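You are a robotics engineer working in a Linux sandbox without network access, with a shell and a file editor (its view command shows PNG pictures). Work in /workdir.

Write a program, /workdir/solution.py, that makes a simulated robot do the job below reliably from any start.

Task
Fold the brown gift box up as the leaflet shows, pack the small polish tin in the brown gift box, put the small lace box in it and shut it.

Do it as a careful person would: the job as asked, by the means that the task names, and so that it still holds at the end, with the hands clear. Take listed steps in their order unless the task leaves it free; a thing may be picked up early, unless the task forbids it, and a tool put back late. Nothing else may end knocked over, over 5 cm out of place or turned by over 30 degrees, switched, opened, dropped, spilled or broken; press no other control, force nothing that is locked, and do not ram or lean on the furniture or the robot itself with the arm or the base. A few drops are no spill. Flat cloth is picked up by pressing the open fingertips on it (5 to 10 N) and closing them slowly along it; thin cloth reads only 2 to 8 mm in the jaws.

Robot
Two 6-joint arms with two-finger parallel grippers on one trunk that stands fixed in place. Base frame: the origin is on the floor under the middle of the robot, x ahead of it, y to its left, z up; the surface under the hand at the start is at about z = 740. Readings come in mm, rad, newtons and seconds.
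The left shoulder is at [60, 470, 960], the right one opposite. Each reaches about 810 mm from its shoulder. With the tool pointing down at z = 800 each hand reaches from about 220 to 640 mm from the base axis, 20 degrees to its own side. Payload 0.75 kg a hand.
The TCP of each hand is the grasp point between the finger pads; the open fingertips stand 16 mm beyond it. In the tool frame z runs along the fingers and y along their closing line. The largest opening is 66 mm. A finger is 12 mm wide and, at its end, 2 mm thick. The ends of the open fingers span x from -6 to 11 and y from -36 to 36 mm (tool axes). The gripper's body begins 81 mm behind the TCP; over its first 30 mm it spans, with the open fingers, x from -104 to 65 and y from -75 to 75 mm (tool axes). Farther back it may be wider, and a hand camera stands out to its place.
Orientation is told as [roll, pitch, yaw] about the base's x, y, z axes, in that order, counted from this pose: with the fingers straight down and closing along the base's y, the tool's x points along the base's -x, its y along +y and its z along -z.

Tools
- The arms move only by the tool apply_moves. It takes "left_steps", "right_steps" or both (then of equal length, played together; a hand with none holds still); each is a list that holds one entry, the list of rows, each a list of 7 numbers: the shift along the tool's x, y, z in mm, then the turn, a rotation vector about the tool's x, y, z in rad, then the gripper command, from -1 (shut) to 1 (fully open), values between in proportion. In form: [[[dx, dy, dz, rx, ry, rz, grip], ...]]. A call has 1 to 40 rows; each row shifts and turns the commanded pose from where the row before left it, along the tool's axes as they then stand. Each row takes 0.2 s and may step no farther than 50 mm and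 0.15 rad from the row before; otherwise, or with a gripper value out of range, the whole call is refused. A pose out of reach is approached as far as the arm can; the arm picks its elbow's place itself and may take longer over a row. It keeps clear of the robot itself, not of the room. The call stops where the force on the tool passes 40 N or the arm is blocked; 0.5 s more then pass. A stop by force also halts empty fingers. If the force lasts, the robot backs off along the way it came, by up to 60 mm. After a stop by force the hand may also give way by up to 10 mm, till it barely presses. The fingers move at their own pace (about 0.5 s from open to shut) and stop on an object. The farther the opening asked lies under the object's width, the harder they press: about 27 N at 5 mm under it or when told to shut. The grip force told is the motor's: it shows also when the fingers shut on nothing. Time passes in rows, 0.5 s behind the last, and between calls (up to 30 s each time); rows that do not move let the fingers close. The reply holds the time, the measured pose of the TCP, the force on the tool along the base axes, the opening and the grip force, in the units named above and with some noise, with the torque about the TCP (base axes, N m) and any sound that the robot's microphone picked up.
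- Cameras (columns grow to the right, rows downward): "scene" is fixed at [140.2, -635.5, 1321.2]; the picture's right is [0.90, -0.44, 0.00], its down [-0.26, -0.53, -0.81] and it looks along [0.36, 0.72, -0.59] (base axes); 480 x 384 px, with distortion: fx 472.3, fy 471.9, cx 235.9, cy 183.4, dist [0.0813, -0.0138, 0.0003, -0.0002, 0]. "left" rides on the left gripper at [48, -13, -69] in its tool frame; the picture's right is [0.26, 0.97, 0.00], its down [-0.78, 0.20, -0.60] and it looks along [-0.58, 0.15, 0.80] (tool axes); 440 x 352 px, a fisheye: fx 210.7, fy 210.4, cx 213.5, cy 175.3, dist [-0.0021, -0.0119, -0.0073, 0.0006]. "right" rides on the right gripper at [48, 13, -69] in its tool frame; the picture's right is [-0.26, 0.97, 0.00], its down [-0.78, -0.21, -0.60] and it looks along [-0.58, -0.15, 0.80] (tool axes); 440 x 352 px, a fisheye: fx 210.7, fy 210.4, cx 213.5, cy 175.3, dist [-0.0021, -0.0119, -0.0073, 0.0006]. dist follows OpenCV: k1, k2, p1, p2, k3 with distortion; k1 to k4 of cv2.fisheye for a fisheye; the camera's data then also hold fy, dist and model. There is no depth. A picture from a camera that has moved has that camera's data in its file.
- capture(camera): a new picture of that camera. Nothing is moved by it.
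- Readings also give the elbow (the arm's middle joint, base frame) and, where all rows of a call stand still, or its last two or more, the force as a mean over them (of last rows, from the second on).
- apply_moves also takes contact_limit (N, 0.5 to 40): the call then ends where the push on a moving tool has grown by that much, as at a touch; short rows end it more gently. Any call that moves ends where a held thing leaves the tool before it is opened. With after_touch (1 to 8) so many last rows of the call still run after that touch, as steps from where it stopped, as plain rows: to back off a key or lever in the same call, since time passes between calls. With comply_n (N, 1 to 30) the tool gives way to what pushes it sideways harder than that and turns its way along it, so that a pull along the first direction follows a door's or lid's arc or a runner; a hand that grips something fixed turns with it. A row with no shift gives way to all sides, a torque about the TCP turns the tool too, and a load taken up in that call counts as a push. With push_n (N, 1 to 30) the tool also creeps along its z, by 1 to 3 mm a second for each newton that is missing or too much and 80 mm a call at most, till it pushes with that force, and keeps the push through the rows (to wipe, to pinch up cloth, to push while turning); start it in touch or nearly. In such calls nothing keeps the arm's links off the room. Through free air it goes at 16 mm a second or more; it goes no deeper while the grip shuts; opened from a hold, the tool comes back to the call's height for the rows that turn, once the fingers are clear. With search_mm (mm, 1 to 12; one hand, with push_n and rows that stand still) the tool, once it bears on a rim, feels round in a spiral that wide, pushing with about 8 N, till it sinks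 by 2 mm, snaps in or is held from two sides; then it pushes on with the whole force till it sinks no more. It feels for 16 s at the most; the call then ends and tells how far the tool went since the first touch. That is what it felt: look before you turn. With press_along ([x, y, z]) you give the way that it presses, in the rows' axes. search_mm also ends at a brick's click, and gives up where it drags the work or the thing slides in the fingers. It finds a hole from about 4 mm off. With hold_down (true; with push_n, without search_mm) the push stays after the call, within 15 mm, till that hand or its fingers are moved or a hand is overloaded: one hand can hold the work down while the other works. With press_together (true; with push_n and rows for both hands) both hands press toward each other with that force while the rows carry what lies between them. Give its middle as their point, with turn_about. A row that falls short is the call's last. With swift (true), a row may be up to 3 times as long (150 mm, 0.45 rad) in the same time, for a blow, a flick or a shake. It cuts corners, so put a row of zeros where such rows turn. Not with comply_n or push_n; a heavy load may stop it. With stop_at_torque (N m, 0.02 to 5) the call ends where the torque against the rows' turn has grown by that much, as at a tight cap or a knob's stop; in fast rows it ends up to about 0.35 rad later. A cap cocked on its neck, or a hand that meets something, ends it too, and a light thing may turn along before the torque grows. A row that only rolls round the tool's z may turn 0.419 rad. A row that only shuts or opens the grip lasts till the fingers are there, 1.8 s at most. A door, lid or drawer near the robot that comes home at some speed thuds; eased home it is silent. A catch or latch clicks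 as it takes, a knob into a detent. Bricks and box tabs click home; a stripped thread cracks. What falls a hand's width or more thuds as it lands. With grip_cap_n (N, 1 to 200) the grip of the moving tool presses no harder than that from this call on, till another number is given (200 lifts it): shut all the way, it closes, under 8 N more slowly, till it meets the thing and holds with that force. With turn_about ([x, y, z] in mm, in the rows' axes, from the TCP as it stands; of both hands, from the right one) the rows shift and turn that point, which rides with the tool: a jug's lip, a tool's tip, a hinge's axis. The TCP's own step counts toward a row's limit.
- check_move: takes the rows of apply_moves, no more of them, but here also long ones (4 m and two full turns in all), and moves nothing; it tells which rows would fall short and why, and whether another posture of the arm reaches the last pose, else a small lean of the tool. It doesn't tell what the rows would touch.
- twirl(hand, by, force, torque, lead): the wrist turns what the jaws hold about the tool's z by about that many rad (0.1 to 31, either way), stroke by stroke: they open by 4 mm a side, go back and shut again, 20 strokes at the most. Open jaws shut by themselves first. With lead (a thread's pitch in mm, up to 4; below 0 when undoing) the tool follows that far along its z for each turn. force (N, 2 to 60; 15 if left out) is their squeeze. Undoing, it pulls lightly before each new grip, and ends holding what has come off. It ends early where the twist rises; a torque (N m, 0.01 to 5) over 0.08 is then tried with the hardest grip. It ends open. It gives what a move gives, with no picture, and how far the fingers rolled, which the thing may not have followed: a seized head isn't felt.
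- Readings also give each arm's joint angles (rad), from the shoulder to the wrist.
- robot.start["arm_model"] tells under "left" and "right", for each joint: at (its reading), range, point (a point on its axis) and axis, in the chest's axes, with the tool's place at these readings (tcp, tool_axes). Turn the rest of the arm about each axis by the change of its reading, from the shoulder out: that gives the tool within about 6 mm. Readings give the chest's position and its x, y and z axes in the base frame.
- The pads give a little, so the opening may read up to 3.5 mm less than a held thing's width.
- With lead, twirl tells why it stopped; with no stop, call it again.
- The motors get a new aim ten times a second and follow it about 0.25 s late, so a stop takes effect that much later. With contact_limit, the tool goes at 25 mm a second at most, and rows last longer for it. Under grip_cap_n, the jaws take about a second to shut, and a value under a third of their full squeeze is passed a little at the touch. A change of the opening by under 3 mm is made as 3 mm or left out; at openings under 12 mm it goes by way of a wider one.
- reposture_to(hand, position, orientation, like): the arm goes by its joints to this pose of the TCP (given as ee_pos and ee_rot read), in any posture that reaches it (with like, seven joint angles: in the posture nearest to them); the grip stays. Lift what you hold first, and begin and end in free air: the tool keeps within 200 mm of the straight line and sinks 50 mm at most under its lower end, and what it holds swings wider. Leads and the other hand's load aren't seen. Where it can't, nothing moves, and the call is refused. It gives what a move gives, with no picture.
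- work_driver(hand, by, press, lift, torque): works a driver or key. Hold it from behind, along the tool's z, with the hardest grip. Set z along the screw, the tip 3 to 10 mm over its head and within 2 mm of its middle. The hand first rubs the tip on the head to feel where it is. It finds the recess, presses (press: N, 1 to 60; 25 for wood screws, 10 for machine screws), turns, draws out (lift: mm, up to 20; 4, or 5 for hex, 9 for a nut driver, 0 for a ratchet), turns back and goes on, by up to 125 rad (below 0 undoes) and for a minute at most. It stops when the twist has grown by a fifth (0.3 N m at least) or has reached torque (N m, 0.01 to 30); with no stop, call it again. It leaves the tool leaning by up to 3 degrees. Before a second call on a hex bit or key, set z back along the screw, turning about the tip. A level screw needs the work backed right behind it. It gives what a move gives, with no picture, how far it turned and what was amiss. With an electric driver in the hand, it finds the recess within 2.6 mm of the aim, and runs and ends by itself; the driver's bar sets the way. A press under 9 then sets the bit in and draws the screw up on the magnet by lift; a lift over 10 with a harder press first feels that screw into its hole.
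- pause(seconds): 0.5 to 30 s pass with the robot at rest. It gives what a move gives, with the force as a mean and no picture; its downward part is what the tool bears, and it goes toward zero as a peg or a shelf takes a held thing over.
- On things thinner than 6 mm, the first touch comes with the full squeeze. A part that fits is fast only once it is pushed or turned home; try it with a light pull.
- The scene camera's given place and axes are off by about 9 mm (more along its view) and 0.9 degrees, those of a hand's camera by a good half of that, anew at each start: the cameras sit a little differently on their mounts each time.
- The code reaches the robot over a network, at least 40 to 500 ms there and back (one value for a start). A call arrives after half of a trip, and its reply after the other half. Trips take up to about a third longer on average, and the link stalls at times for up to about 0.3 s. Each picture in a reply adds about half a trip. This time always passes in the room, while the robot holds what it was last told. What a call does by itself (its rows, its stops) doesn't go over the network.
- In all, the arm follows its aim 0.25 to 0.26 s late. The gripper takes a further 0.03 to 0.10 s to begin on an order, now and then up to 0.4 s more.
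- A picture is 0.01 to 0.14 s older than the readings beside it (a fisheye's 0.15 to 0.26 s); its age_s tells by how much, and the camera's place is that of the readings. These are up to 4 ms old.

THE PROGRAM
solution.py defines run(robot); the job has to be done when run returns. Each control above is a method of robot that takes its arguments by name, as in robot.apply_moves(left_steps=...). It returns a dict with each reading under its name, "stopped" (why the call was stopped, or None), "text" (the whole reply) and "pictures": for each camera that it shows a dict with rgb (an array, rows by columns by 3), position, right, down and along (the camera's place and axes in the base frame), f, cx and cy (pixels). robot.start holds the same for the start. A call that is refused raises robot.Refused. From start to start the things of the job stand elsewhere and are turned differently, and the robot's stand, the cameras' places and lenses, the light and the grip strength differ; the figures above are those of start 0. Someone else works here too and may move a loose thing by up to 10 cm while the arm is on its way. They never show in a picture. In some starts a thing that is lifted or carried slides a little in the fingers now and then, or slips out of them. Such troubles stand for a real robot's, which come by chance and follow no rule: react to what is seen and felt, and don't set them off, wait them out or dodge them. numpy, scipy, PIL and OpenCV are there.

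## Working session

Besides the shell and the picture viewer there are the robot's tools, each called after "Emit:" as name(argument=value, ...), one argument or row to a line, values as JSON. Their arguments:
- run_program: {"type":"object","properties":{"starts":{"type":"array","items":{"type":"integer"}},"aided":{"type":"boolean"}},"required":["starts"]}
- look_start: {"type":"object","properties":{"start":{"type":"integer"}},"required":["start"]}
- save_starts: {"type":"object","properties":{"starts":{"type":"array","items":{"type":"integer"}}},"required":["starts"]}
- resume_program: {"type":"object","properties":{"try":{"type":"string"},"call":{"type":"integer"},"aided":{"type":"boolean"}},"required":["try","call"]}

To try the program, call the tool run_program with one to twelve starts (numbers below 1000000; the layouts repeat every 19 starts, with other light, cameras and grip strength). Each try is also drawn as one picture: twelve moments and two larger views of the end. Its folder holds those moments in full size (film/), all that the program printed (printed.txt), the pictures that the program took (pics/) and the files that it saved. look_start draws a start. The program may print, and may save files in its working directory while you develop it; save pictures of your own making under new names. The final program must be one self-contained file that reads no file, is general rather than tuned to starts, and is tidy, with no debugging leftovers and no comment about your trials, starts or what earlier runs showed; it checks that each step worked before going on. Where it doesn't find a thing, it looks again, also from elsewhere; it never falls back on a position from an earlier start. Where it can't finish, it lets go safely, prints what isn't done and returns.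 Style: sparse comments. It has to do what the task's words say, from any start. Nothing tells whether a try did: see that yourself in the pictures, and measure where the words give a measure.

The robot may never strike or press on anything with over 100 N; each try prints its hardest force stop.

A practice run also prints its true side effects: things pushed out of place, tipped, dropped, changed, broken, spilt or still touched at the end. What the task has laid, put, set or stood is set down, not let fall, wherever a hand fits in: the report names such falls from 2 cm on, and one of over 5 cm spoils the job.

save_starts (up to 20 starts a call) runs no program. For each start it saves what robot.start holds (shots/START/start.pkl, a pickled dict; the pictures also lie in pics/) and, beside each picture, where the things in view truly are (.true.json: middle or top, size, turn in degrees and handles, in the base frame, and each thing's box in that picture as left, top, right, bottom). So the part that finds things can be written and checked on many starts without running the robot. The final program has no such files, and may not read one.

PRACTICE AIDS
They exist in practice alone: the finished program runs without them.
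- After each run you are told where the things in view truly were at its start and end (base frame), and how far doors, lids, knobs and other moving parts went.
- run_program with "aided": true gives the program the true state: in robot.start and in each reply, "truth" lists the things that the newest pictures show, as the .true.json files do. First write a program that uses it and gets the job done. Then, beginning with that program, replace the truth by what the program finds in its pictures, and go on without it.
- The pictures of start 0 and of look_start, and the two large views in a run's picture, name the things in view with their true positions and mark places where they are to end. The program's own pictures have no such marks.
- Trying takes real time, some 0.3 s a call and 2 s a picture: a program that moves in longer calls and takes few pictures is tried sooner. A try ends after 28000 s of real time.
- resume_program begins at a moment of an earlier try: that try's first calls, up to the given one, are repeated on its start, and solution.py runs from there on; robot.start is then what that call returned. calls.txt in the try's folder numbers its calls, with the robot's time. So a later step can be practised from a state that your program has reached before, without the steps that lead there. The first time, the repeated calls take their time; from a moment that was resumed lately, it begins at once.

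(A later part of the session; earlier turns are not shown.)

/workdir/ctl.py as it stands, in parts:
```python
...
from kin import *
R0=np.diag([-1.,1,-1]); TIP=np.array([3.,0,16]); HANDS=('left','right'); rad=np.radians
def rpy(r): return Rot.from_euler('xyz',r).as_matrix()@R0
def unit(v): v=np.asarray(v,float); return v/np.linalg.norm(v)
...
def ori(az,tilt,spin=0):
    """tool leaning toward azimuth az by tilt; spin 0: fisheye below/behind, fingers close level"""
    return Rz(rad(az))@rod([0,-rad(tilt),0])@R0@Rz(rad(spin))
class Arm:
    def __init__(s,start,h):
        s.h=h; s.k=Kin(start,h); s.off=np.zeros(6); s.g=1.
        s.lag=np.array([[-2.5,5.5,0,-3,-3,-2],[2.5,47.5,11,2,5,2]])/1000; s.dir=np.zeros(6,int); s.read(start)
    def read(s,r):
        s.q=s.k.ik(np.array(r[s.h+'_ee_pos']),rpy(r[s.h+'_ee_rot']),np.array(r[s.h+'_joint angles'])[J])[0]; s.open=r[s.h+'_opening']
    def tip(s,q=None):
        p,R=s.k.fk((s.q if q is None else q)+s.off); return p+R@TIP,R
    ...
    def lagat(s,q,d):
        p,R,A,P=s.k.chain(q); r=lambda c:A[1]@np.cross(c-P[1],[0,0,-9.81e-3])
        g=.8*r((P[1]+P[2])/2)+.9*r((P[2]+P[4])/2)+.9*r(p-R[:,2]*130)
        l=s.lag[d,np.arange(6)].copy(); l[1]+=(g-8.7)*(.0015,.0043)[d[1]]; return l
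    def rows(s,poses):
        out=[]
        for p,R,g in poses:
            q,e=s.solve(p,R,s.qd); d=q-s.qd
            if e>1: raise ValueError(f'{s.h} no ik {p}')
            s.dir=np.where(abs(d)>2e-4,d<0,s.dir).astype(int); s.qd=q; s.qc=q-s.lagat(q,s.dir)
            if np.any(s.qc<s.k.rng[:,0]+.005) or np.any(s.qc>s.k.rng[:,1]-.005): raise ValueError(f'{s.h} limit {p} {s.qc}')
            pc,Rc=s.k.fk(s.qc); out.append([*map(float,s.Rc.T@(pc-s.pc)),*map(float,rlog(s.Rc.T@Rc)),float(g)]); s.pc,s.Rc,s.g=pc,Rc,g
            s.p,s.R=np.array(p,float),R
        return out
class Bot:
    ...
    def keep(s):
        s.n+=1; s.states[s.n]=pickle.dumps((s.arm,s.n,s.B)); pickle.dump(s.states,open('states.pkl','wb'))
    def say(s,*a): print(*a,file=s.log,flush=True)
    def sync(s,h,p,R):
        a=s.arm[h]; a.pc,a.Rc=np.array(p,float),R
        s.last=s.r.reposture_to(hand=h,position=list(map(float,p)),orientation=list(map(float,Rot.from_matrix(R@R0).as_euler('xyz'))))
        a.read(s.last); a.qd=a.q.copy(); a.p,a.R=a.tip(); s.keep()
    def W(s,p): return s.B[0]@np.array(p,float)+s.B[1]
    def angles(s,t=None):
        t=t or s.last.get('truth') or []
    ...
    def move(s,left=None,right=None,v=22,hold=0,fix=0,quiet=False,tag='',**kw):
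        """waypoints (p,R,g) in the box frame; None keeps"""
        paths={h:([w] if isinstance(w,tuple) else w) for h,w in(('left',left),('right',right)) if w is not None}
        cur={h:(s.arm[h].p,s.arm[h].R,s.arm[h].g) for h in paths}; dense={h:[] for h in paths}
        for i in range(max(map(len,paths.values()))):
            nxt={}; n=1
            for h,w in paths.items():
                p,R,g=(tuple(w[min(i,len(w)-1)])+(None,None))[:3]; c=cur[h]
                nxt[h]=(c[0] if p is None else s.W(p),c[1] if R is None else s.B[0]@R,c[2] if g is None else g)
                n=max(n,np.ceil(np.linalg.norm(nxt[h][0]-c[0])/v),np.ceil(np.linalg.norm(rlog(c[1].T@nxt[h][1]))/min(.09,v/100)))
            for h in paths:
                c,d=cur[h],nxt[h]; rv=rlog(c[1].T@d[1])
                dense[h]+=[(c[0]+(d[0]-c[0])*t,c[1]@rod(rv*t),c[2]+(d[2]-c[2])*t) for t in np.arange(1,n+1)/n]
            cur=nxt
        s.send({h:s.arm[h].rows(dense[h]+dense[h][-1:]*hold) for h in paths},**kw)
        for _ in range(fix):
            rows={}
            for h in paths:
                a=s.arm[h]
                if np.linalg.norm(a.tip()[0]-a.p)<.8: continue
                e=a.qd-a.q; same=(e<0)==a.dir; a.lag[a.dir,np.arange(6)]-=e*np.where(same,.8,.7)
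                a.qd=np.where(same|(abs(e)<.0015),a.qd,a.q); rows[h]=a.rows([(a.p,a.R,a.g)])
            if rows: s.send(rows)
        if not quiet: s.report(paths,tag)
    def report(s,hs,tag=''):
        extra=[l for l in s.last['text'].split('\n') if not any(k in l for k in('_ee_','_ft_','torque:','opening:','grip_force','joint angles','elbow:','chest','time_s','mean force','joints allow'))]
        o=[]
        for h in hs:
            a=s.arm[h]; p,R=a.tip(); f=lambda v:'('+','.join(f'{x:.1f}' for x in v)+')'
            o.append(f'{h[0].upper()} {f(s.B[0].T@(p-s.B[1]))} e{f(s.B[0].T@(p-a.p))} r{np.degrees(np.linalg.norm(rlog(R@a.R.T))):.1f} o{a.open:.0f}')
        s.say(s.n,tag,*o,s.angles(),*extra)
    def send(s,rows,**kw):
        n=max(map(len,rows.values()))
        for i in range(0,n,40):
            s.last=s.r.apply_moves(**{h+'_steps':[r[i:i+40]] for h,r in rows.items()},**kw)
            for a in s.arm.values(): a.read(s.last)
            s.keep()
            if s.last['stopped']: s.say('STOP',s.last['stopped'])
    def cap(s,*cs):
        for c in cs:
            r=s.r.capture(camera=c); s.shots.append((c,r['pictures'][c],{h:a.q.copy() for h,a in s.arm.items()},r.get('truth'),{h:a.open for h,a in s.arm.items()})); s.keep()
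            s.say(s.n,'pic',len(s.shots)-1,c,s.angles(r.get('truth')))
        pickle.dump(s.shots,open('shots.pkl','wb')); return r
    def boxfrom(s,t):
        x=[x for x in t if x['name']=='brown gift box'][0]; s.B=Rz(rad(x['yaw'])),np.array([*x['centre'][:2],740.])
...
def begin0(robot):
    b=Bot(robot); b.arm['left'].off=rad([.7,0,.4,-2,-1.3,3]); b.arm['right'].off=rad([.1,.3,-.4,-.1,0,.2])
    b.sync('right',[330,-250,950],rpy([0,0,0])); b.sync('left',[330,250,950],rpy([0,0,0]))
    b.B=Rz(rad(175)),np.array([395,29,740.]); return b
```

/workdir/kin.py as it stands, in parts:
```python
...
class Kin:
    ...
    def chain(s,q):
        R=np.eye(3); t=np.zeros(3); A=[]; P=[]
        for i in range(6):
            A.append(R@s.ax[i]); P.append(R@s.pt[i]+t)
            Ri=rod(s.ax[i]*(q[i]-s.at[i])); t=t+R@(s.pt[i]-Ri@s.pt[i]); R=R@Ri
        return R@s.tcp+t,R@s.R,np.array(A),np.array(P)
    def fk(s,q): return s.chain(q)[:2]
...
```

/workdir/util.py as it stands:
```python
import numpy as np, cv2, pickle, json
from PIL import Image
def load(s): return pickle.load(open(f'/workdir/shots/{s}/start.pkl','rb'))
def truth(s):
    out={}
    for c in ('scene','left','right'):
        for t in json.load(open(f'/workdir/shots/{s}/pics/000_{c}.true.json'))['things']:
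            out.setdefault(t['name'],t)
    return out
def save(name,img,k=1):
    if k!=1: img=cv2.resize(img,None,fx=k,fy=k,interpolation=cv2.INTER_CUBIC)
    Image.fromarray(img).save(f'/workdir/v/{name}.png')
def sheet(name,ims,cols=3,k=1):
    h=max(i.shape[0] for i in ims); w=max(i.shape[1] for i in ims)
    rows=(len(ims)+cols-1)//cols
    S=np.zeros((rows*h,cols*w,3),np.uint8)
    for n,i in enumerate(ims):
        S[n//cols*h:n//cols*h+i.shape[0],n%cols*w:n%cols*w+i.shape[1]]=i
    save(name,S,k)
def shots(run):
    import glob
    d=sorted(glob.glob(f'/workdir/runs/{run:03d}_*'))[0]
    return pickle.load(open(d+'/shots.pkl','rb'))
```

Emit:
run_program(
  starts=[0],
  aided=true,
)

```text
start 0: the program ran to its end; ended at 43 s after 37 calls; force stops 0; side effects: care box is still touched; picture: runs/006_start0/film.png
truly, at the start (base frame, mm): brown gift box middle [395.0, 29.0, 741.0], turned 175.0 degrees; small polish tin middle [316.0, 283.0, 749.0], turned -86.0 degrees; brown gift box inside top [395.0, 28.0, 743.0], turned 175.0 degrees; small lace box middle [538.0, 285.0, 749.0], turned -131.0 degrees; shoe cream jar middle [378.0, 455.0, 766.0], turned -85.0 degrees; shoe cream jar middle [463.0, 455.0, 766.0], turned -100.0 degrees; brown gift box right back ear middle [277.0, -50.0, 741.0], turned to 0.0 degrees (shut 90.0, open 0.0); brown gift box right side middle [285.0, 40.0, 741.0], turned to 0.0 degrees (shut 90.0, open 0.0); shoe cream jar middle [548.0, 455.0, 766.0], turned -70.0 degrees; brown gift box back wall middle [387.0, -61.0, 741.0], turned to -0.0 degrees (shut 90.0, open 0.0); brown gift box right lid wing middle [279.0, -140.0, 741.0], turned to 0.0 degrees (shut 90.0, open 0.0); foot rest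 middle [403.0, 540.0, 753.0], turned 0.0 degrees; brown gift box lid middle [379.0, -146.0, 741.0], turned to -0.0 degrees (shut 90.0, open 0.0); brown gift box right front ear middle [293.0, 132.0, 741.0], turned to -0.0 degrees (shut 90.0, open 0.0); brown gift box inner wall middle [408.0, 174.0, 741.0], turned to -0.0 degrees (shut 90.0, open 0.0); thumb nut middle [528.0, 540.0, 747.0], turned 0.0 degrees
truly, at the end (base frame, mm): brown gift box middle [399.0, 20.0, 741.0], turned 175.0 degrees; small polish tin middle [316.0, 283.0, 749.0], turned -86.0 degrees; brown gift box inside top [399.0, 18.0, 743.0], turned 175.0 degrees; small lace box middle [538.0, 285.0, 749.0], turned -131.0 degrees; brown gift box front wall middle [408.0, 110.0, 742.0], turned to 0.2 degrees (shut 90.0, open 0.0); brown gift box inner wall middle [412.0, 164.0, 742.0], turned to 0.1 degrees (shut 90.0, open 0.0); brown gift box wall top middle [410.0, 137.0, 742.0], turned to 0.3 degrees (shut 90.0, open 0.0); brown gift box right side middle [289.0, 30.0, 742.0], turned to 0.0 degrees (shut 90.0, open 0.0); brown gift box left side middle [510.0, 10.0, 742.0], turned to 0.0 degrees (shut 90.0, open 0.0); brown gift box right front ear middle [298.0, 122.0, 742.0], turned to 0.0 degrees (shut 90.0, open 0.0); brown gift box left front ear middle [518.0, 102.0, 742.0], turned to 0.0 degrees (shut 90.0, open 0.0); brown gift box back wall middle [391.0, -71.0, 742.0], turned to 0.0 degrees (shut 90.0, open 0.0); brown gift box right back ear middle [281.0, -60.0, 742.0], turned to 0.0 degrees (shut 90.0, open 0.0); brown gift box left back ear middle [501.0, -80.0, 742.0], turned to 0.0 degrees (shut 90.0, open 0.0); brown gift box lid middle [383.0, -156.0, 742.0], turned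 to -0.0 degrees (shut 90.0, open 0.0); brown gift box right lid wing middle [284.0, -150.0, 742.0], turned to 0.0 degrees (shut 90.0, open 0.0)
truly, parts that move: brown gift box right back ear turns from 90 (shut) to 0 (open) degrees: 0 at the start, 0 to 0 on the way, 0 at the end; brown gift box right side turns from 90 (shut) to 0 (open) degrees: 0 at the start, 0 to 0 on the way, 0 at the end; brown gift box back wall turns from 90 (shut) to 0 (open) degrees: -0 at the start, -0 to -0 on the way, 0 at the end; brown gift box right lid wing turns from 90 (shut) to 0 (open) degrees: 0 at the start, 0 to 0 on the way, 0 at the end; brown gift box lid turns from 90 (shut) to 0 (open) degrees: -0 at the start, -0 to -0 on the way, -0 at the end; brown gift box right front ear turns from 90 (shut) to 0 (open) degrees: -0 at the start, -0 to -0 on the way, 0 at the end; brown gift box inner wall turns from 90 (shut) to 0 (open) degrees: -0 at the start, -0 to 0.1 on the way, 0.1 at the end; brown gift box lid flap turns from 90 (shut) to 0 (open) degrees: 0 at the start, 0 to 0 on the way, 0 at the end
[[-1.00000000e+00 -3.96585420e-17  8.50480179e-17]
 [ 3.96585420e-17  6.42787610e-01  7.66044443e-01]
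 [-8.50480179e-17  7.66044443e-01 -6.42787610e-01]] [ 3.96585420e-17 -6.42787610e-01 -7.66044443e-01]
```

```bash
cd /workdir; cat > show.py <<'E'
import sys,glob
from util import *
d=sorted(glob.glob('/workdir/runs/*'))[-1] if len(sys.argv)<2 or sys.argv[1]=='-' else glob.glob(f'/workdir/runs/{int(sys.argv[1]):03d}_*')[0]
print(d); print(open(d+'/log.txt').read()[-6000:])
try:
    S=pickle.load(open(d+'/shots.pkl','rb')); idx=[int(a) for a in sys.argv[2:]] or range(len(S))[-6:]
    ims=[S[i][1]['rgb'].copy() for i in idx]
    for i,im in zip(idx,ims): cv2.putText(im,str(i),(3,18),0,.6,(0,255,0),2)
    sheet('a',ims,3 if len(ims) not in(2,4) else 2)
except Exception as e: print(e)
E
python3 show.py
```

```text
/workdir/runs/006_start0
5  L (-0.1,-199.9,90.2) e(-0.1,0.1,0.2) r0.2 o66 R (-0.3,59.9,89.3) e(-0.3,-0.1,-0.7) r0.2 o66 box [395.0, 29.0, 741.0] 175.0 0 
6 pic 0 right box [395.0, 29.0, 741.0] 175.0 0 
7 pic 1 left box [395.0, 29.0, 741.0] 175.0 0 
8 pic 2 scene box [395.0, 29.0, 741.0] 175.0 0 
10  R (-0.1,-30.6,15.3) e(-0.1,-0.6,0.3) r0.1 o0 box [395.0, 29.0, 741.0] 175.0 0 
11  R (-0.7,-32.2,8.2) e(-0.7,-2.2,2.2) r0.1 o0 box [395.0, 29.0, 741.0] 175.0 0 
12  R (-0.7,-33.1,5.5) e(-0.7,-3.1,3.5) r0.2 o0 box [395.0, 30.0, 741.0] 175.0 0 
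13  R (-2.0,-34.8,5.5) e(-2.0,-4.8,7.5) r0.9 o0 box [396.0, 31.0, 741.0] 175.0 0 
14  R (-2.9,-36.4,5.5) e(-2.9,-6.4,11.5) r1.3 o0 box [397.0, 32.0, 742.0] 175.0 0 
15  R (-4.3,-39.2,5.3) e(-4.3,-9.2,17.3) r1.9 o0 box [399.0, 35.0, 741.0] 175.0 0 
18  L (0.3,-163.1,39.3) e(0.3,0.7,-1.0) r0.3 o66 box [399.0, 35.0, 741.0] 175.0 0 
19  L (-0.7,-163.8,30.9) e(-0.7,-0.0,0.6) r0.3 o66 box [399.0, 36.0, 741.0] 175.0 0 
20  L (-0.5,-164.4,26.8) e(-0.5,-0.6,0.6) r0.3 o66 box [399.0, 36.0, 741.0] 175.0 0 
21  L (-0.8,-164.4,25.7) e(-0.8,-0.6,2.4) r0.4 o65 box [399.0, 36.0, 741.0] 175.0 0 
22  L (-0.9,-164.5,25.5) e(-0.9,-0.7,4.2) r0.5 o65 box [399.0, 36.0, 741.0] 175.0 0 
23 pic 3 left box [399.0, 36.0, 741.0] 175.0 0 
24  L (-5.2,-158.9,25.8) e(-5.2,-5.1,4.5) r1.4 o65 box [399.0, 36.0, 741.0] 175.0 0 
25  L (-6.5,-155.1,25.8) e(-6.5,-6.3,4.5) r1.5 o66 box [399.0, 36.0, 741.0] 175.0 0 
26  L (-10.3,-153.7,25.9) e(-10.3,-9.9,4.6) r1.8 o66 box [399.0, 35.0, 741.0] 174.0 0 
27  L (-11.3,-150.8,25.7) e(-11.3,-12.0,4.4) r1.9 o66 box [400.0, 32.0, 741.0] 174.0 0 
28  L (-10.7,-145.2,26.0) e(-10.7,-11.4,4.7) r1.8 o66 box [399.0, 27.0, 741.0] 175.0 0 
29  L (-11.0,-140.4,25.9) e(-11.0,-11.7,4.6) r1.9 o66 box [399.0, 22.0, 741.0] 175.0 0 
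30 pic 4 left box [399.0, 21.0, 741.0] 175.0 0 
31 pic 5 scene box [399.0, 20.0, 741.0] 175.0 0 
32  L (-7.0,-138.0,25.8) e(-7.0,-9.2,0.5) r1.1 o66 box [399.0, 20.0, 741.0] 175.0 0 
33  L (-4.6,-137.9,26.1) e(-4.6,-9.1,-3.2) r1.0 o66 box [399.0, 20.0, 741.0] 175.0 0 
34  L (0.2,-129.8,33.7) e(0.2,-1.0,-1.6) r0.2 o66 box [399.0, 20.0, 741.0] 175.0 0 
35  L (-0.6,-128.9,43.5) e(-0.6,-0.1,-1.7) r0.1 o66 box [399.0, 20.0, 741.0] 175.0 0 
36 pic 6 left box [399.0, 20.0, 741.0] 175.0 0 
37 pic 7 scene box [399.0, 20.0, 741.0] 175.0 0 
```

View /workdir/v/a.png

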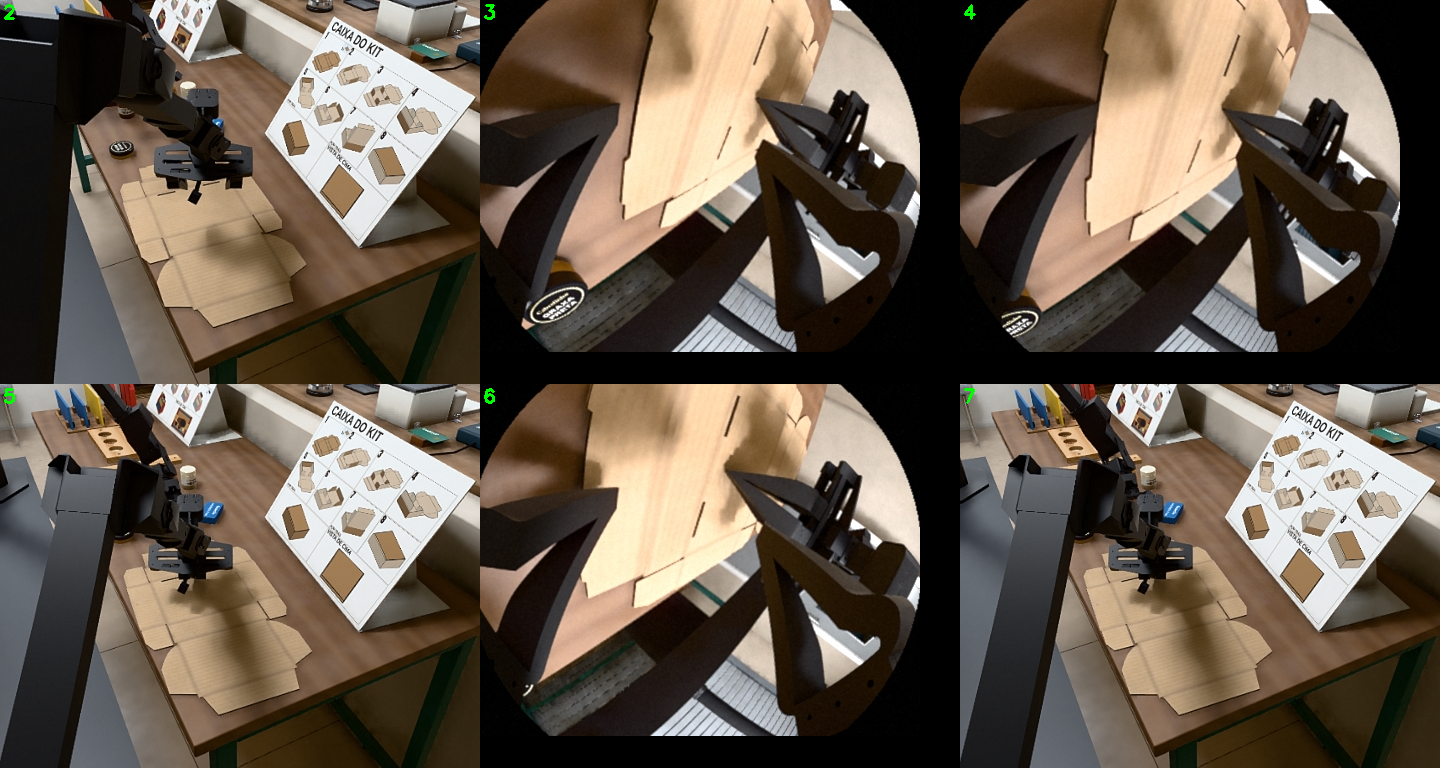

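```bash
cd /workdir; cat > solution.py <<'E'
import sys; sys.path.insert(0,'/workdir')
from ctl import *
def run(robot):
    b=begin0(robot); b.B=np.eye(3),np.array([0,0,740.]); D=[]
    for h,P,az in(('left',[430,260],-30),('right',[560,-190],30)):
        a=b.arm[h]
        for R in(ori(az,10,0),ori(az+30,35,90),ori(az-40,35,0)):
            b.move(**{h:(P+[70],R,-1)}); b.move(**{h:(P+[12],)},fix=1)
            for d in([0,0,-5],[0,0,-15],[0,0,-25],[0,0,-35],[10,0,-35],[0,10,-35],[-10,0,-35],[0,-10,-35],[0,0,-35],[0,0,-15]):
                b.move(**{h:(np.array(P+[0])+d,)},v=8,hold=4); D.append((h,a.q.copy(),a.qd.copy(),a.qc.copy(),a.dir.copy(),b.last[h+'_mean force'],b.last[h+'_wrist_torque']))
            b.move(**{h:(P+[70],)})
    pickle.dump((b.arm,D),open('data.pkl','wb'))
E
```

```text
(no output)
```

Emit:
run_program(
  starts=[0],
)

```text
start 0: the program crashed; ended at 39 s after 22 calls; force stops 3, the hardest at 45 N; side effects: none; picture: runs/007_start0/film.png
truly, at the start (base frame, mm): brown gift box middle [395.0, 29.0, 741.0], turned 175.0 degrees; small polish tin middle [316.0, 283.0, 749.0], turned -86.0 degrees; brown gift box inside top [395.0, 28.0, 743.0], turned 175.0 degrees; small lace box middle [538.0, 285.0, 749.0], turned -131.0 degrees; shoe cream jar middle [378.0, 455.0, 766.0], turned -85.0 degrees; shoe cream jar middle [463.0, 455.0, 766.0], turned -100.0 degrees; brown gift box right back ear middle [277.0, -50.0, 741.0], turned to 0.0 degrees (shut 90.0, open 0.0); brown gift box right side middle [285.0, 40.0, 741.0], turned to 0.0 degrees (shut 90.0, open 0.0); shoe cream jar middle [548.0, 455.0, 766.0], turned -70.0 degrees; brown gift box back wall middle [387.0, -61.0, 741.0], turned to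 -0.0 degrees (shut 90.0, open 0.0); brown gift box right lid wing middle [279.0, -140.0, 741.0], turned to 0.0 degrees (shut 90.0, open 0.0); foot rest middle [403.0, 540.0, 753.0], turned 0.0 degrees; brown gift box lid middle [379.0, -146.0, 741.0], turned to -0.0 degrees (shut 90.0, open 0.0); brown gift box right front ear middle [293.0, 132.0, 741.0], turned to -0.0 degrees (shut 90.0, open 0.0); brown gift box inner wall middle [408.0, 174.0, 741.0], turned to -0.0 degrees (shut 90.0, open 0.0); thumb nut middle [528.0, 540.0, 747.0], turned 0.0 degrees
truly, at the end (base frame, mm): brown gift box middle [395.0, 29.0, 741.0], turned 175.0 degrees; small polish tin middle [316.0, 283.0, 749.0], turned -86.0 degrees; brown gift box inside top [395.0, 28.0, 743.0], turned 175.0 degrees; small lace box middle [538.0, 285.0, 749.0], turned -131.0 degrees; brown gift box inner wall middle [408.0, 174.0, 741.0], turned to -0.0 degrees (shut 90.0, open 0.0); brown gift box wall top middle [406.0, 147.0, 741.0], turned to -0.0 degrees (shut 90.0, open 0.0); brown gift box front wall middle [403.0, 120.0, 741.0], turned to -0.0 degrees (shut 90.0, open 0.0); brown gift box right front ear middle [293.0, 132.0, 741.0], turned to -0.0 degrees (shut 90.0, open 0.0); brown gift box left front ear middle [513.0, 111.0, 741.0], turned to -0.0 degrees (shut 90.0, open 0.0); shoe cream jar middle [378.0, 455.0, 766.0], turned -85.0 degrees; brown gift box lid flap middle [371.0, -227.0, 741.0], turned to 0.0 degrees (shut 90.0, open 0.0); shoe cream jar middle [463.0, 455.0, 766.0], turned -100.0 degrees; brown gift box lid middle [379.0, -146.0, 741.0], turned to -0.0 degrees (shut 90.0, open 0.0); brown gift box right lid wing middle [279.0, -140.0, 741.0], turned to 0.0 degrees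 (shut 90.0, open 0.0); shoe cream jar middle [548.0, 455.0, 766.0], turned -70.0 degrees; brown gift box right side middle [285.0, 40.0, 741.0], turned to 0.0 degrees (shut 90.0, open 0.0)
truly, parts that move: brown gift box right back ear turns from 90 (shut) to 0 (open) degrees: 0 at the start, 0 to 0 on the way, 0 at the end; brown gift box right side turns from 90 (shut) to 0 (open) degrees: 0 at the start, 0 to 0 on the way, 0 at the end; brown gift box back wall turns from 90 (shut) to 0 (open) degrees: -0 at the start, -0 to -0 on the way, -0 at the end; brown gift box right lid wing turns from 90 (shut) to 0 (open) degrees: 0 at the start, 0 to 0 on the way, 0 at the end; brown gift box lid turns from 90 (shut) to 0 (open) degrees: -0 at the start, -0 to -0 on the way, -0 at the end; brown gift box right front ear turns from 90 (shut) to 0 (open) degrees: -0 at the start, -0 to -0 on the way, -0 at the end; brown gift box inner wall turns from 90 (shut) to 0 (open) degrees: -0 at the start, -0 to -0 on the way, -0 at the end; brown gift box lid flap turns from 90 (shut) to 0 (open) degrees: 0 at the start, 0 to 0 on the way, 0 at the end
Traceback (most recent call last):
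  File "solution.py", line 10, in run
    b.move(**{h:(np.array(P+[0])+d,)},v=8,hold=4); D.append((h,a.q.copy(),a.qd.copy(),a.qc.copy(),a.dir.copy(),b.last[h+'_mean force'],b.last[h+'_wrist_torque']))
                                                                                                               ~~~~~~^^^^^^^^^^^^^^^^^
KeyError: 'left_mean force'
```

```bash
cd /workdir; cat runs/007_start0/log.txt | cut -c1-260
```

```text
3  L (428.7,259.3,69.9) e(-1.3,-0.7,-0.1) r0.4 o0  
5  L (430.3,260.0,11.3) e(0.3,0.0,-0.7) r0.2 o0  
6  L (429.7,260.5,-0.3) e(-0.3,0.5,4.7) r0.2 o0  
STOP stopped in row 4 (left hand): the force on the tool passed its limit at 45 N (the readings are from after the stop); the commanded pose is now the measured one
7  L (431.4,261.6,-0.1) e(1.4,1.6,14.9) r0.3 o0   stops so far: 1, the hardest at 45 N stopped in row 4 (left hand): the force on the tool passed its limit at 45 N (the readings are from after the stop); the commanded pose is now the measured one
8  L (432.1,260.9,-0.4) e(2.1,0.9,24.6) r0.4 o0   stops so far: 1, the hardest at 45 N
STOP stopped in row 4 (left hand): the force on the tool passed its limit at 42 N (the readings are from after the stop); the commanded pose is now the measured one
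9  L (432.0,261.0,-0.3) e(2.0,1.0,34.7) r0.3 o0   stops so far: 2, the hardest at 45 N stopped in row 4 (left hand): the force on the tool passed its limit at 42 N (the readings are from after the stop); the commanded pose is now the measured one
10  L (440.3,260.0,3.3) e(0.3,0.0,38.3) r0.5 o0   stops so far: 2, the hardest at 45 N
11  L (432.8,269.1,4.3) e(2.8,-0.9,39.3) r0.5 o0   stops so far: 2, the hardest at 45 N
12  L (422.3,259.5,4.3) e(2.3,-0.5,39.3) r0.8 o0   stops so far: 2, the hardest at 45 N
13  L (429.8,249.8,3.2) e(-0.2,-0.2,38.2) r0.7 o0   stops so far: 2, the hardest at 45 N
14  L (432.4,259.1,5.7) e(2.4,-0.9,40.7) r0.6 o0   stops so far: 2, the hardest at 45 N
15  L (430.1,260.6,24.0) e(0.1,0.6,39.0) r0.3 o0   stops so far: 2, the hardest at 45 N
16  L (431.5,260.8,107.5) e(1.5,0.8,37.5) r0.5 o0   stops so far: 2, the hardest at 45 N
17  L (432.3,259.2,110.5) e(2.3,-0.8,40.5) r1.0 o0   stops so far: 2, the hardest at 45 N
19  L (422.9,261.0,15.7) e(-7.1,1.0,3.7) r1.3 o0   stops so far: 2, the hardest at 45 N
20  L (422.4,261.5,0.2) e(-7.6,1.5,5.2) r1.6 o0   stops so far: 2, the hardest at 45 N
21  L (425.5,259.5,-0.2) e(-4.5,-0.5,14.8) r1.5 o0   stops so far: 2, the hardest at 45 N
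STOP stopped in row 2 (left hand): the force on the tool passed its limit at 43 N (the readings are from after the stop); the commanded pose is now the measured one
22  L (426.2,258.6,-0.3) e(-3.8,-1.4,24.7) r2.0 o0   stops so far: 3, the hardest at 45 N stopped in row 2 (left hand): the force on the tool passed its limit at 43 N (the readings are from after the stop); the commanded pose is now the measured one
```

```bash
cd /workdir
python3 - <<'E'
import re
s=open('ctl.py').read()
s=s.replace("""            s.keep()
            if s.last['stopped']: s.say('STOP',s.last['stopped'])
""","""            if s.last['stopped']:
                s.say('STOP',s.last['stopped'])
                for h in rows:
                    a=s.arm[h]; a.pc,a.Rc=a.k.fk(a.q); a.qd=a.q.copy(); a.p,a.R=a.tip()
                s.keep(); return
            s.keep()
""").replace("'mean force','joints allow'","'mean force','joints allow','stop'")
open('ctl.py','w').write(s)
s=open('solution.py').read()
s=s.replace("[0,0,-5],[0,0,-15],[0,0,-25],[0,0,-35],[10,0,-35],[0,10,-35],[-10,0,-35],[0,-10,-35],[0,0,-35],[0,0,-15]","[0,0,-2],[0,0,-5],[0,0,-8],[0,0,-11],[8,0,-11],[0,8,-11],[-8,0,-11],[0,-8,-11],[0,0,-11],[0,0,-5]").replace("b.last[h+'_mean force']","b.last.get(h+'_mean force')").replace("[430,260],-30","[450,190],-30")
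open('solution.py','w').write(s)
E
```

```text
(no output)
```

Emit:
run_program(
  starts=[0],
)

```text
start 0: the program ran to its end; ended at 152 s after 86 calls; force stops 1, the hardest at 40 N; side effects: none; picture: runs/008_start0/film.png
truly, at the start (base frame, mm): brown gift box middle [395.0, 29.0, 741.0], turned 175.0 degrees; small polish tin middle [316.0, 283.0, 749.0], turned -86.0 degrees; brown gift box inside top [395.0, 28.0, 743.0], turned 175.0 degrees; small lace box middle [538.0, 285.0, 749.0], turned -131.0 degrees; shoe cream jar middle [378.0, 455.0, 766.0], turned -85.0 degrees; shoe cream jar middle [463.0, 455.0, 766.0], turned -100.0 degrees; brown gift box right back ear middle [277.0, -50.0, 741.0], turned to 0.0 degrees (shut 90.0, open 0.0); brown gift box right side middle [285.0, 40.0, 741.0], turned to 0.0 degrees (shut 90.0, open 0.0); shoe cream jar middle [548.0, 455.0, 766.0], turned -70.0 degrees; brown gift box back wall middle [387.0, -61.0, 741.0], turned to -0.0 degrees (shut 90.0, open 0.0); brown gift box right lid wing middle [279.0, -140.0, 741.0], turned to 0.0 degrees (shut 90.0, open 0.0); foot rest middle [403.0, 540.0, 753.0], turned 0.0 degrees; brown gift box lid middle [379.0, -146.0, 741.0], turned to -0.0 degrees (shut 90.0, open 0.0); brown gift box right front ear middle [293.0, 132.0, 741.0], turned to -0.0 degrees (shut 90.0, open 0.0); brown gift box inner wall middle [408.0, 174.0, 741.0], turned to -0.0 degrees (shut 90.0, open 0.0); thumb nut middle [528.0, 540.0, 747.0], turned 0.0 degrees
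truly, at the end (base frame, mm): brown gift box middle [409.0, 18.0, 742.0], turned 174.0 degrees; small polish tin middle [316.0, 283.0, 749.0], turned -86.0 degrees; brown gift box inside top [409.0, 17.0, 743.0], turned 174.0 degrees; small lace box middle [538.0, 285.0, 749.0], turned -131.0 degrees; brown gift box left lid wing middle [490.0, -170.0, 742.0], turned to 0.0 degrees (shut 90.0, open 0.0); brown gift box inner wall middle [424.0, 163.0, 742.0], turned to -0.0 degrees (shut 90.0, open 0.0); brown gift box wall top middle [422.0, 136.0, 742.0], turned to -0.0 degrees (shut 90.0, open 0.0); brown gift box front wall middle [419.0, 109.0, 742.0], turned to 0.0 degrees (shut 90.0, open 0.0); brown gift box left back ear middle [510.0, -83.0, 742.0], turned to 0.0 degrees (shut 90.0, open 0.0); brown gift box left front ear middle [529.0, 99.0, 742.0], turned to 0.0 degrees (shut 90.0, open 0.0); brown gift box lid middle [391.0, -157.0, 741.0], turned to 0.0 degrees (shut 90.0, open 0.0); brown gift box right front ear middle [309.0, 122.0, 742.0], turned to 0.0 degrees (shut 90.0, open 0.0); brown gift box lid flap middle [382.0, -237.0, 741.0], turned to -0.0 degrees (shut 90.0, open 0.0); brown gift box back wall middle [400.0, -72.0, 741.0], turned to 0.0 degrees (shut 90.0, open 0.0); brown gift box left side middle [519.0, 7.0, 742.0], turned to 0.0 degrees (shut 90.0, open 0.0); leaflet middle [719.0, -6.0, 873.0], turned -97.0 degrees
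truly, parts that move: brown gift box right back ear turns from 90 (shut) to 0 (open) degrees: 0 at the start, 0 to 0 on the way, 0 at the end; brown gift box right side turns from 90 (shut) to 0 (open) degrees: 0 at the start, 0 to 0 on the way, 0 at the end; brown gift box back wall turns from 90 (shut) to 0 (open) degrees: -0 at the start, -0 to -0 on the way, 0 at the end; brown gift box right lid wing turns from 90 (shut) to 0 (open) degrees: 0 at the start, 0 to 0 on the way, 0 at the end; brown gift box lid turns from 90 (shut) to 0 (open) degrees: -0 at the start, -0 to -0 on the way, 0 at the end; brown gift box right front ear turns from 90 (shut) to 0 (open) degrees: -0 at the start, -0 to -0 on the way, 0 at the end; brown gift box inner wall turns from 90 (shut) to 0 (open) degrees: -0 at the start, -0 to -0 on the way, -0 at the end; brown gift box lid flap turns from 90 (shut) to 0 (open) degrees: 0 at the start, 0 to 0 on the way, -0 at the end
```

```bash
cd /workdir; grep -c STOP runs/008_start0/log.txt; cat > an6.py <<'E'
from ctl import *
np.set_printoptions(precision=1,suppress=True,linewidth=200)
arm,D=pickle.load(open('runs/008_start0/data.pkl','rb'))
for i,(h,q,qd,qc,d,F,T) in enumerate(D):
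    a=arm[h]
    if i//10 in(0,1,3,4,5) and i%10 in(0,1,3,4,5,6,7): print(h[0],'dq',(qc-q)*1000,'ex',(qd-q)*1000,'F',np.array(F) if F else F,'T',np.array(T)*10,'tip',a.tip(q)[0]-a.tip(qd)[0])
E
python3 an6.py
```

```text
1
l dq [ -3.    8.1 -10.6  -6.5 -10.9   6.9] ex [ 1.5  9.7  0.4 -6.2 -2.8  6.5] F [-8.7  5.8 11.1] T [ 2.8  3.  -0.2] tip [ 1.4 -1.   4.7]
l dq [ -2.7  12.7  -6.9  -4.9 -14.    1.2] ex [ 1.9 14.3  4.1 -4.6 -6.   0.9] F [-9.7  6.  14. ] T [2.  3.6 0.2] tip [ 3.1 -1.8  7.7]
l dq [ -2.3  24.7  -5.4  -4.7 -18.6   2.8] ex [  2.2  26.3   5.6  -4.4 -10.5   2.4] F [-11.6   8.1  21. ] T [ 2.5  4.5 -0.1] tip [ 5.2 -3.1 13.7]
l dq [ -8.   26.5 -12.3  -6.4   2.2   3.4] ex [-3.5 28.3 -1.3 -9.4 -0.8  5.4] F [-14.1   7.   20.1] T [-0.3 -0.8 -0.3] tip [ 2.9 -5.6 13.5]
l dq [ -6.9 -19.7   7.   -6.2  -0.6   2.4] ex [-2.3 24.4  8.2 -9.2  7.5  4.4] F [ 8.2 -7.8  2.9] T [0.6 2.1 0.3] tip [ 7.3 -7.9 14.1]
l dq [ 13.6 -20.7   9.9  -1.1  -2.1  11.3] ex [11.1 23.2 11.1 -0.9  6.  10.9] F [ 8.9 -1.5  4.1] T [0.5 1.2 0. ] tip [12.  -2.4 14.1]
l dq [ 10.2  28.1 -15.1   6.6   3.4   1.6] ex [ 7.7 29.9 -4.1  3.6  0.4  1.3] F [-10.1  11.6  19.1] T [-0.1 -0.9 -0.5] tip [ 6.6  0.4 13.6]
l dq [ 2.4  3.8 -7.1  1.1 -9.8 -1.7] ex [ -0.3   5.6   2.4  13.4  -5.1 -10.7] F [-5.9  6.2 10.2] T [ 1.  -0.4  1.2] tip [ 2.8 -1.3  4.2]
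l dq [  2.5   9.4  -5.7  -0.9 -11.2   1.6] ex [-0.1 11.2  3.8 11.4 -6.5 -7.4] F [-6.4  7.1 14.1] T [ 0.9 -0.5  1. ] tip [ 4.1 -2.2  7.2]
l dq [  2.5  20.   -3.3  -0.7 -13.8   5.9] ex [-0.1 21.8  6.2 11.5 -9.1 -3.2] F [-9.2  8.9 20.6] T [ 1.  -0.3  0.8] tip [ 6.6 -4.3 13. ]
l dq [-10.9  21.2  -8.1  27.5  -7.8 -17.8] ex [ -6.4  23.2   1.4  24.5  -3.1 -15.8] F [-12.1   5.5  19.5] T [ 2.7 -1.8  1. ] tip [ 4.1 -7.1 12.9]
l dq [ -1.  -18.9   7.6   4.9  -0.3   0.3] ex [-3.7 22.3  8.8 17.2  4.4 -8.7] F [ 6.2 -7.2  1.5] T [ 1.5 -2.   1.8] tip [ 5.8 -9.3 13.2]
l dq [15.5 18.3  1.2 18.7 -3.3 -4.1] ex [ 12.8  20.   10.8  15.7  -6.3 -13.2] F [ 2.2  4.9 13.8] T [-1.3 -0.8 -2. ] tip [11.4 -1.2 13.1]
l dq [  7.8  24.1 -12.   20.3  -1.2 -11.4] ex [12.4 26.1 -2.5 17.3 -4.2 -9.4] F [-9.1 10.2 19.9] T [ 0.1 -0.2 -0.7] tip [ 8.3  1.5 13. ]
r dq [  3.5  -6.7 -11.2  -3.  -12.    1.3] ex [ 1.   4.4 -0.2 -1.  -4.  -0.7] F [-11.5  -6.4   6.9] T [-2.1  2.9  0.4] tip [ 0.2 -0.3  2.3]
r dq [  4.1  -1.9  -9.9  -4.4 -16.1   2.8] ex [ 1.6  9.2  1.1 -2.4 -8.1  0.8] F [-10.5  -6.    9.4] T [-2.1  3.3  0.3] tip [ 0.8 -0.1  5.3]
r dq [  4.9  10.  -11.8  -6.  -21.1   4.6] ex [  2.4  21.1  -0.8  -4.  -13.2   2.6] F [-14.3  -7.9  15.5] T [-3.2  4.   0.3] tip [ 1.8  0.2 11.4]
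r dq [ -3.6  20.5 -34.9  -2.9   4.2  -1.5] ex [ -4.6  31.9 -23.9  -3.    1.2  -3. ] F [-19.3  -9.1  15.2] T [-1.1  1.1  0.1] tip [-2.4  2.3 11.3]
r dq [ 14.1 -28.9  -3.3   3.7  -2.5   5.6] ex [11.6 22.5 -5.7  5.7  5.5  3.6] F [10.6  2.7  2. ] T [-1.2  2.3  0.3] tip [ 7.5 -4.6 11.5]
r dq [  5.5 -28.7  -1.7   3.5   5.6  -0.4] ex [ 4.6 21.9 -4.2  3.4 13.5 -1.9] F [13.1  7.   0.3] T [-0.9  1.2 -0.7] tip [ 7.   0.3 11.7]
r dq [-10.5  12.2 -16.6  -8.3   0.4  -3.6] ex [-11.4  23.2  -5.6  -8.4  -2.6  -5.1] F [-13.4  -3.8  11.5] T [ 0.2 -1.1  0.1] tip [-1.5  8.2 11.5]
r dq [  4.8  -3.3 -14.9  -0.2  -8.    3.8] ex [ 2.3  0.3  5.1 -3.8 -1.5  3.4] F [-8.1 -3.6  6.7] T [0.3 1.8 1.7] tip [ 2.4 -0.   1.9]
r dq [  5.2   1.4 -14.4  -2.5  -8.3   6. ] ex [ 2.7  5.   5.6 -6.1 -1.8  5.7] F [-9.8 -5.1 10.6] T [0.9 2.8 2.4] tip [3.6 0.4 4.9]
r dq [  6.   10.2 -11.8  -3.7 -13.1   4.8] ex [ 3.5 13.8  8.2 -7.3 -6.6  4.4] F [-14.4  -8.1  17.4] T [1.3 3.5 2.8] tip [ 5.8  1.6 10.7]
r dq [ -0.6  11.  -11.4   7.1  -6.5 -13.7] ex [ -2.9  14.8   8.6   9.1  -9.5 -15.7] F [-18.   -8.   17.4] T [ 0.3  0.6 -0.2] tip [ 3.2  4.  10.6]
r dq [ 12.9 -31.    7.8  10.    1.1 -10.5] ex [ 10.4  16.7   5.4   6.5   7.6 -10.9] F [10.8  1.   0.2] T [0.7 1.  1.1] tip [ 9.7 -4.2 11.1]
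r dq [  2.8 -30.    7.3   3.4   0.8 -12.3] ex [  0.5  17.    4.8  -0.1   7.4 -12.6] F [10.5  3.6 -0.8] T [0.8 0.9 1.1] tip [ 6.9  1.2 11.1]
r dq [ -9.   14.1 -21.6 -23.6  -3.4  16.9] ex [-11.3  17.6  -1.6 -21.6  -6.4  14.9] F [-17.9  -5.   17.3] T [ 0.3 -0.4 -0.4] tip [-0.5  9.  10.7]
r dq [  3.4  -0.  -13.5  -5.8  -2.1   3.3] ex [ 0.  10.8 -4.7  5.3  6.6 -4.3] F [-9.7 -6.4  9.5] T [-0.7  1.6 -1.1] tip [1.3 1.6 5.1]
r dq [  2.8   5.  -12.   -9.6  -7.7   7.1] ex [-0.6 15.9 -3.2  1.5  1.  -0.5] F [-11.1  -6.5  12. ] T [-1.9  1.6 -1.8] tip [1.8 1.9 8.1]
r dq [  2.   15.6 -14.9  -2.6  -9.8   4. ] ex [-1.4 26.5 -6.1  8.6 -1.1 -3.6] F [-15.7  -9.5  18.7] T [-1.   1.8 -0.5] tip [ 3.2  2.5 13.8]
r dq [ -6.4  17.  -14.7  -2.1  -3.5   3.2] ex [-8.6 28.  -6.  -5.6 -6.5  2.9] F [-18.5  -9.6  18.7] T [0.7 1.4 1.3] tip [-0.1  5.6 13.8]
r dq [  7.3 -22.7   0.6 -10.2   2.9  13.9] ex [ 3.9 25.8 -1.9  0.9 -0.1  6.3] F [2.9 1.1 0.2] T [ 1.1 -1.   1.6] tip [ 5.2  1.1 14.3]
r dq [  2.8 -24.9   4.2   2.2   1.7   5.1] ex [ 0.6 22.8  1.7 13.4 10.4 -2.5] F [9.7 7.2 0.6] T [-0.9 -0.6 -0.6] tip [ 6.2  5.3 14.2]
r dq [-16.4  15.6 -11.6   0.7  -3.7  -0.8] ex [-18.7  26.3  -2.8  -2.9   5.1  -1.1] F [-13.2  -3.   17.6] T [-0.3  1.4  0.8] tip [-1.5 13.4 13.9]
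```

```bash
cd /workdir
python3 - <<'E'
s=open('ctl.py').read()
s=s.replace("s.h=h; s.k=Kin(start,h);","s.F=np.zeros(3); s.h=h; s.k=Kin(start,h);")
s=s.replace("for p,R,g in poses:","for p,R,g,F in poses:")
s=s.replace("""            s.dir=np.where(abs(d)>2e-4,d<0,s.dir).astype(int); s.qd=q; s.qc=q-s.lagat(q,s.dir)
""","""            _,_,A,P=s.k.chain(q+s.off); Jt=np.cross(A,p-P)/1000/KP[:,None]; d=d+Jt@(F-s.F)*.3; s.F=F
            s.dir=np.where(abs(d)>2e-4,d<0,s.dir).astype(int); s.qd=q; s.qc=q-s.lagat(q,s.dir)+Jt@F
""")
s=s.replace("rad=np.radians\n","rad=np.radians; KP=np.array([130,275,230,30,37,15.])\n")
s=s.replace("cur={h:(s.arm[h].p,s.arm[h].R,s.arm[h].g)","cur={h:(s.arm[h].p,s.arm[h].R,s.arm[h].g,s.arm[h].F)")
s=s.replace("p,R,g=(tuple(w[min(i,len(w)-1)])+(None,None))[:3]","p,R,g,F=(tuple(w[min(i,len(w)-1)])+(None,)*3)[:4]")
s=s.replace("c[2] if g is None else g)\n","c[2] if g is None else g,c[3] if F is None else s.B[0]@np.array(F,float))\n")
s=s.replace("n=max(n,np.ceil(","n=max(n,np.ceil(np.linalg.norm(nxt[h][3]-c[3])/4),np.ceil(")
s=s.replace("c[2]+(d[2]-c[2])*t) for","c[2]+(d[2]-c[2])*t,c[3]+(d[3]-c[3])*t) for")
s=s.replace("a.rows([(a.p,a.R,a.g)])","a.rows([(a.p,a.R,a.g,a.F)])")
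s=s.replace("a.p,a.R=a.tip()\n                s.keep(); return","a.p,a.R=a.tip(); a.F=np.zeros(3)\n                s.keep(); return")
s+='''
def low(R,p,w=66):
    """tip-middle position that puts the lower finger's tip at p"""
    y=R[:,1]*np.sign(-R[2,1]); return np.array(p,float)-y*w/2
'''
open('ctl.py','w').write(s)
E
cat > solution.py <<'E'
import sys; sys.path.insert(0,'/workdir')
from ctl import *
def run(robot):
    b=begin0(robot)
    b.move(right=([0,40,90],ori(-110,35,0),-1),left=([0,-200,90],ori(90,15,90),1),fix=1)
    b.move(right=([0,0,12],),fix=1); b.move(right=([0,0,5.5],),v=4); b.move(right=(None,None,None,[0,0,-10]),hold=2)
    for tilt,Fy in((15,3),(15,5),(30,5),(50,5)):
        b.boxfrom(b.last['truth']); b.say('tilt',tilt,Fy)
        R=ori(90,tilt,90); f=lambda p:low(R,p)
        b.move(left=(f([0,-177,15]),R,None,[0,0,0]),fix=1)
        b.move(left=(f([0,-175,0]),),v=4); b.move(left=(None,None,None,[0,0,-1]))
        b.move(left=(f([0,-168,0]),),v=3); b.move(left=(None,None,None,[0,Fy,-1]),hold=1)
        b.move(left=(f([0,-168,4]),None,None,[0,Fy,0]),v=3)
        b.move(left=(f([0,-167,10]),),v=3)
        b.move(left=(f([0,-165,20]),),v=3)
        b.cap('left')
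        b.move(left=(f([0,-185,20]),None,None,[0,0,0]))
E
```

```text
(no output)
```

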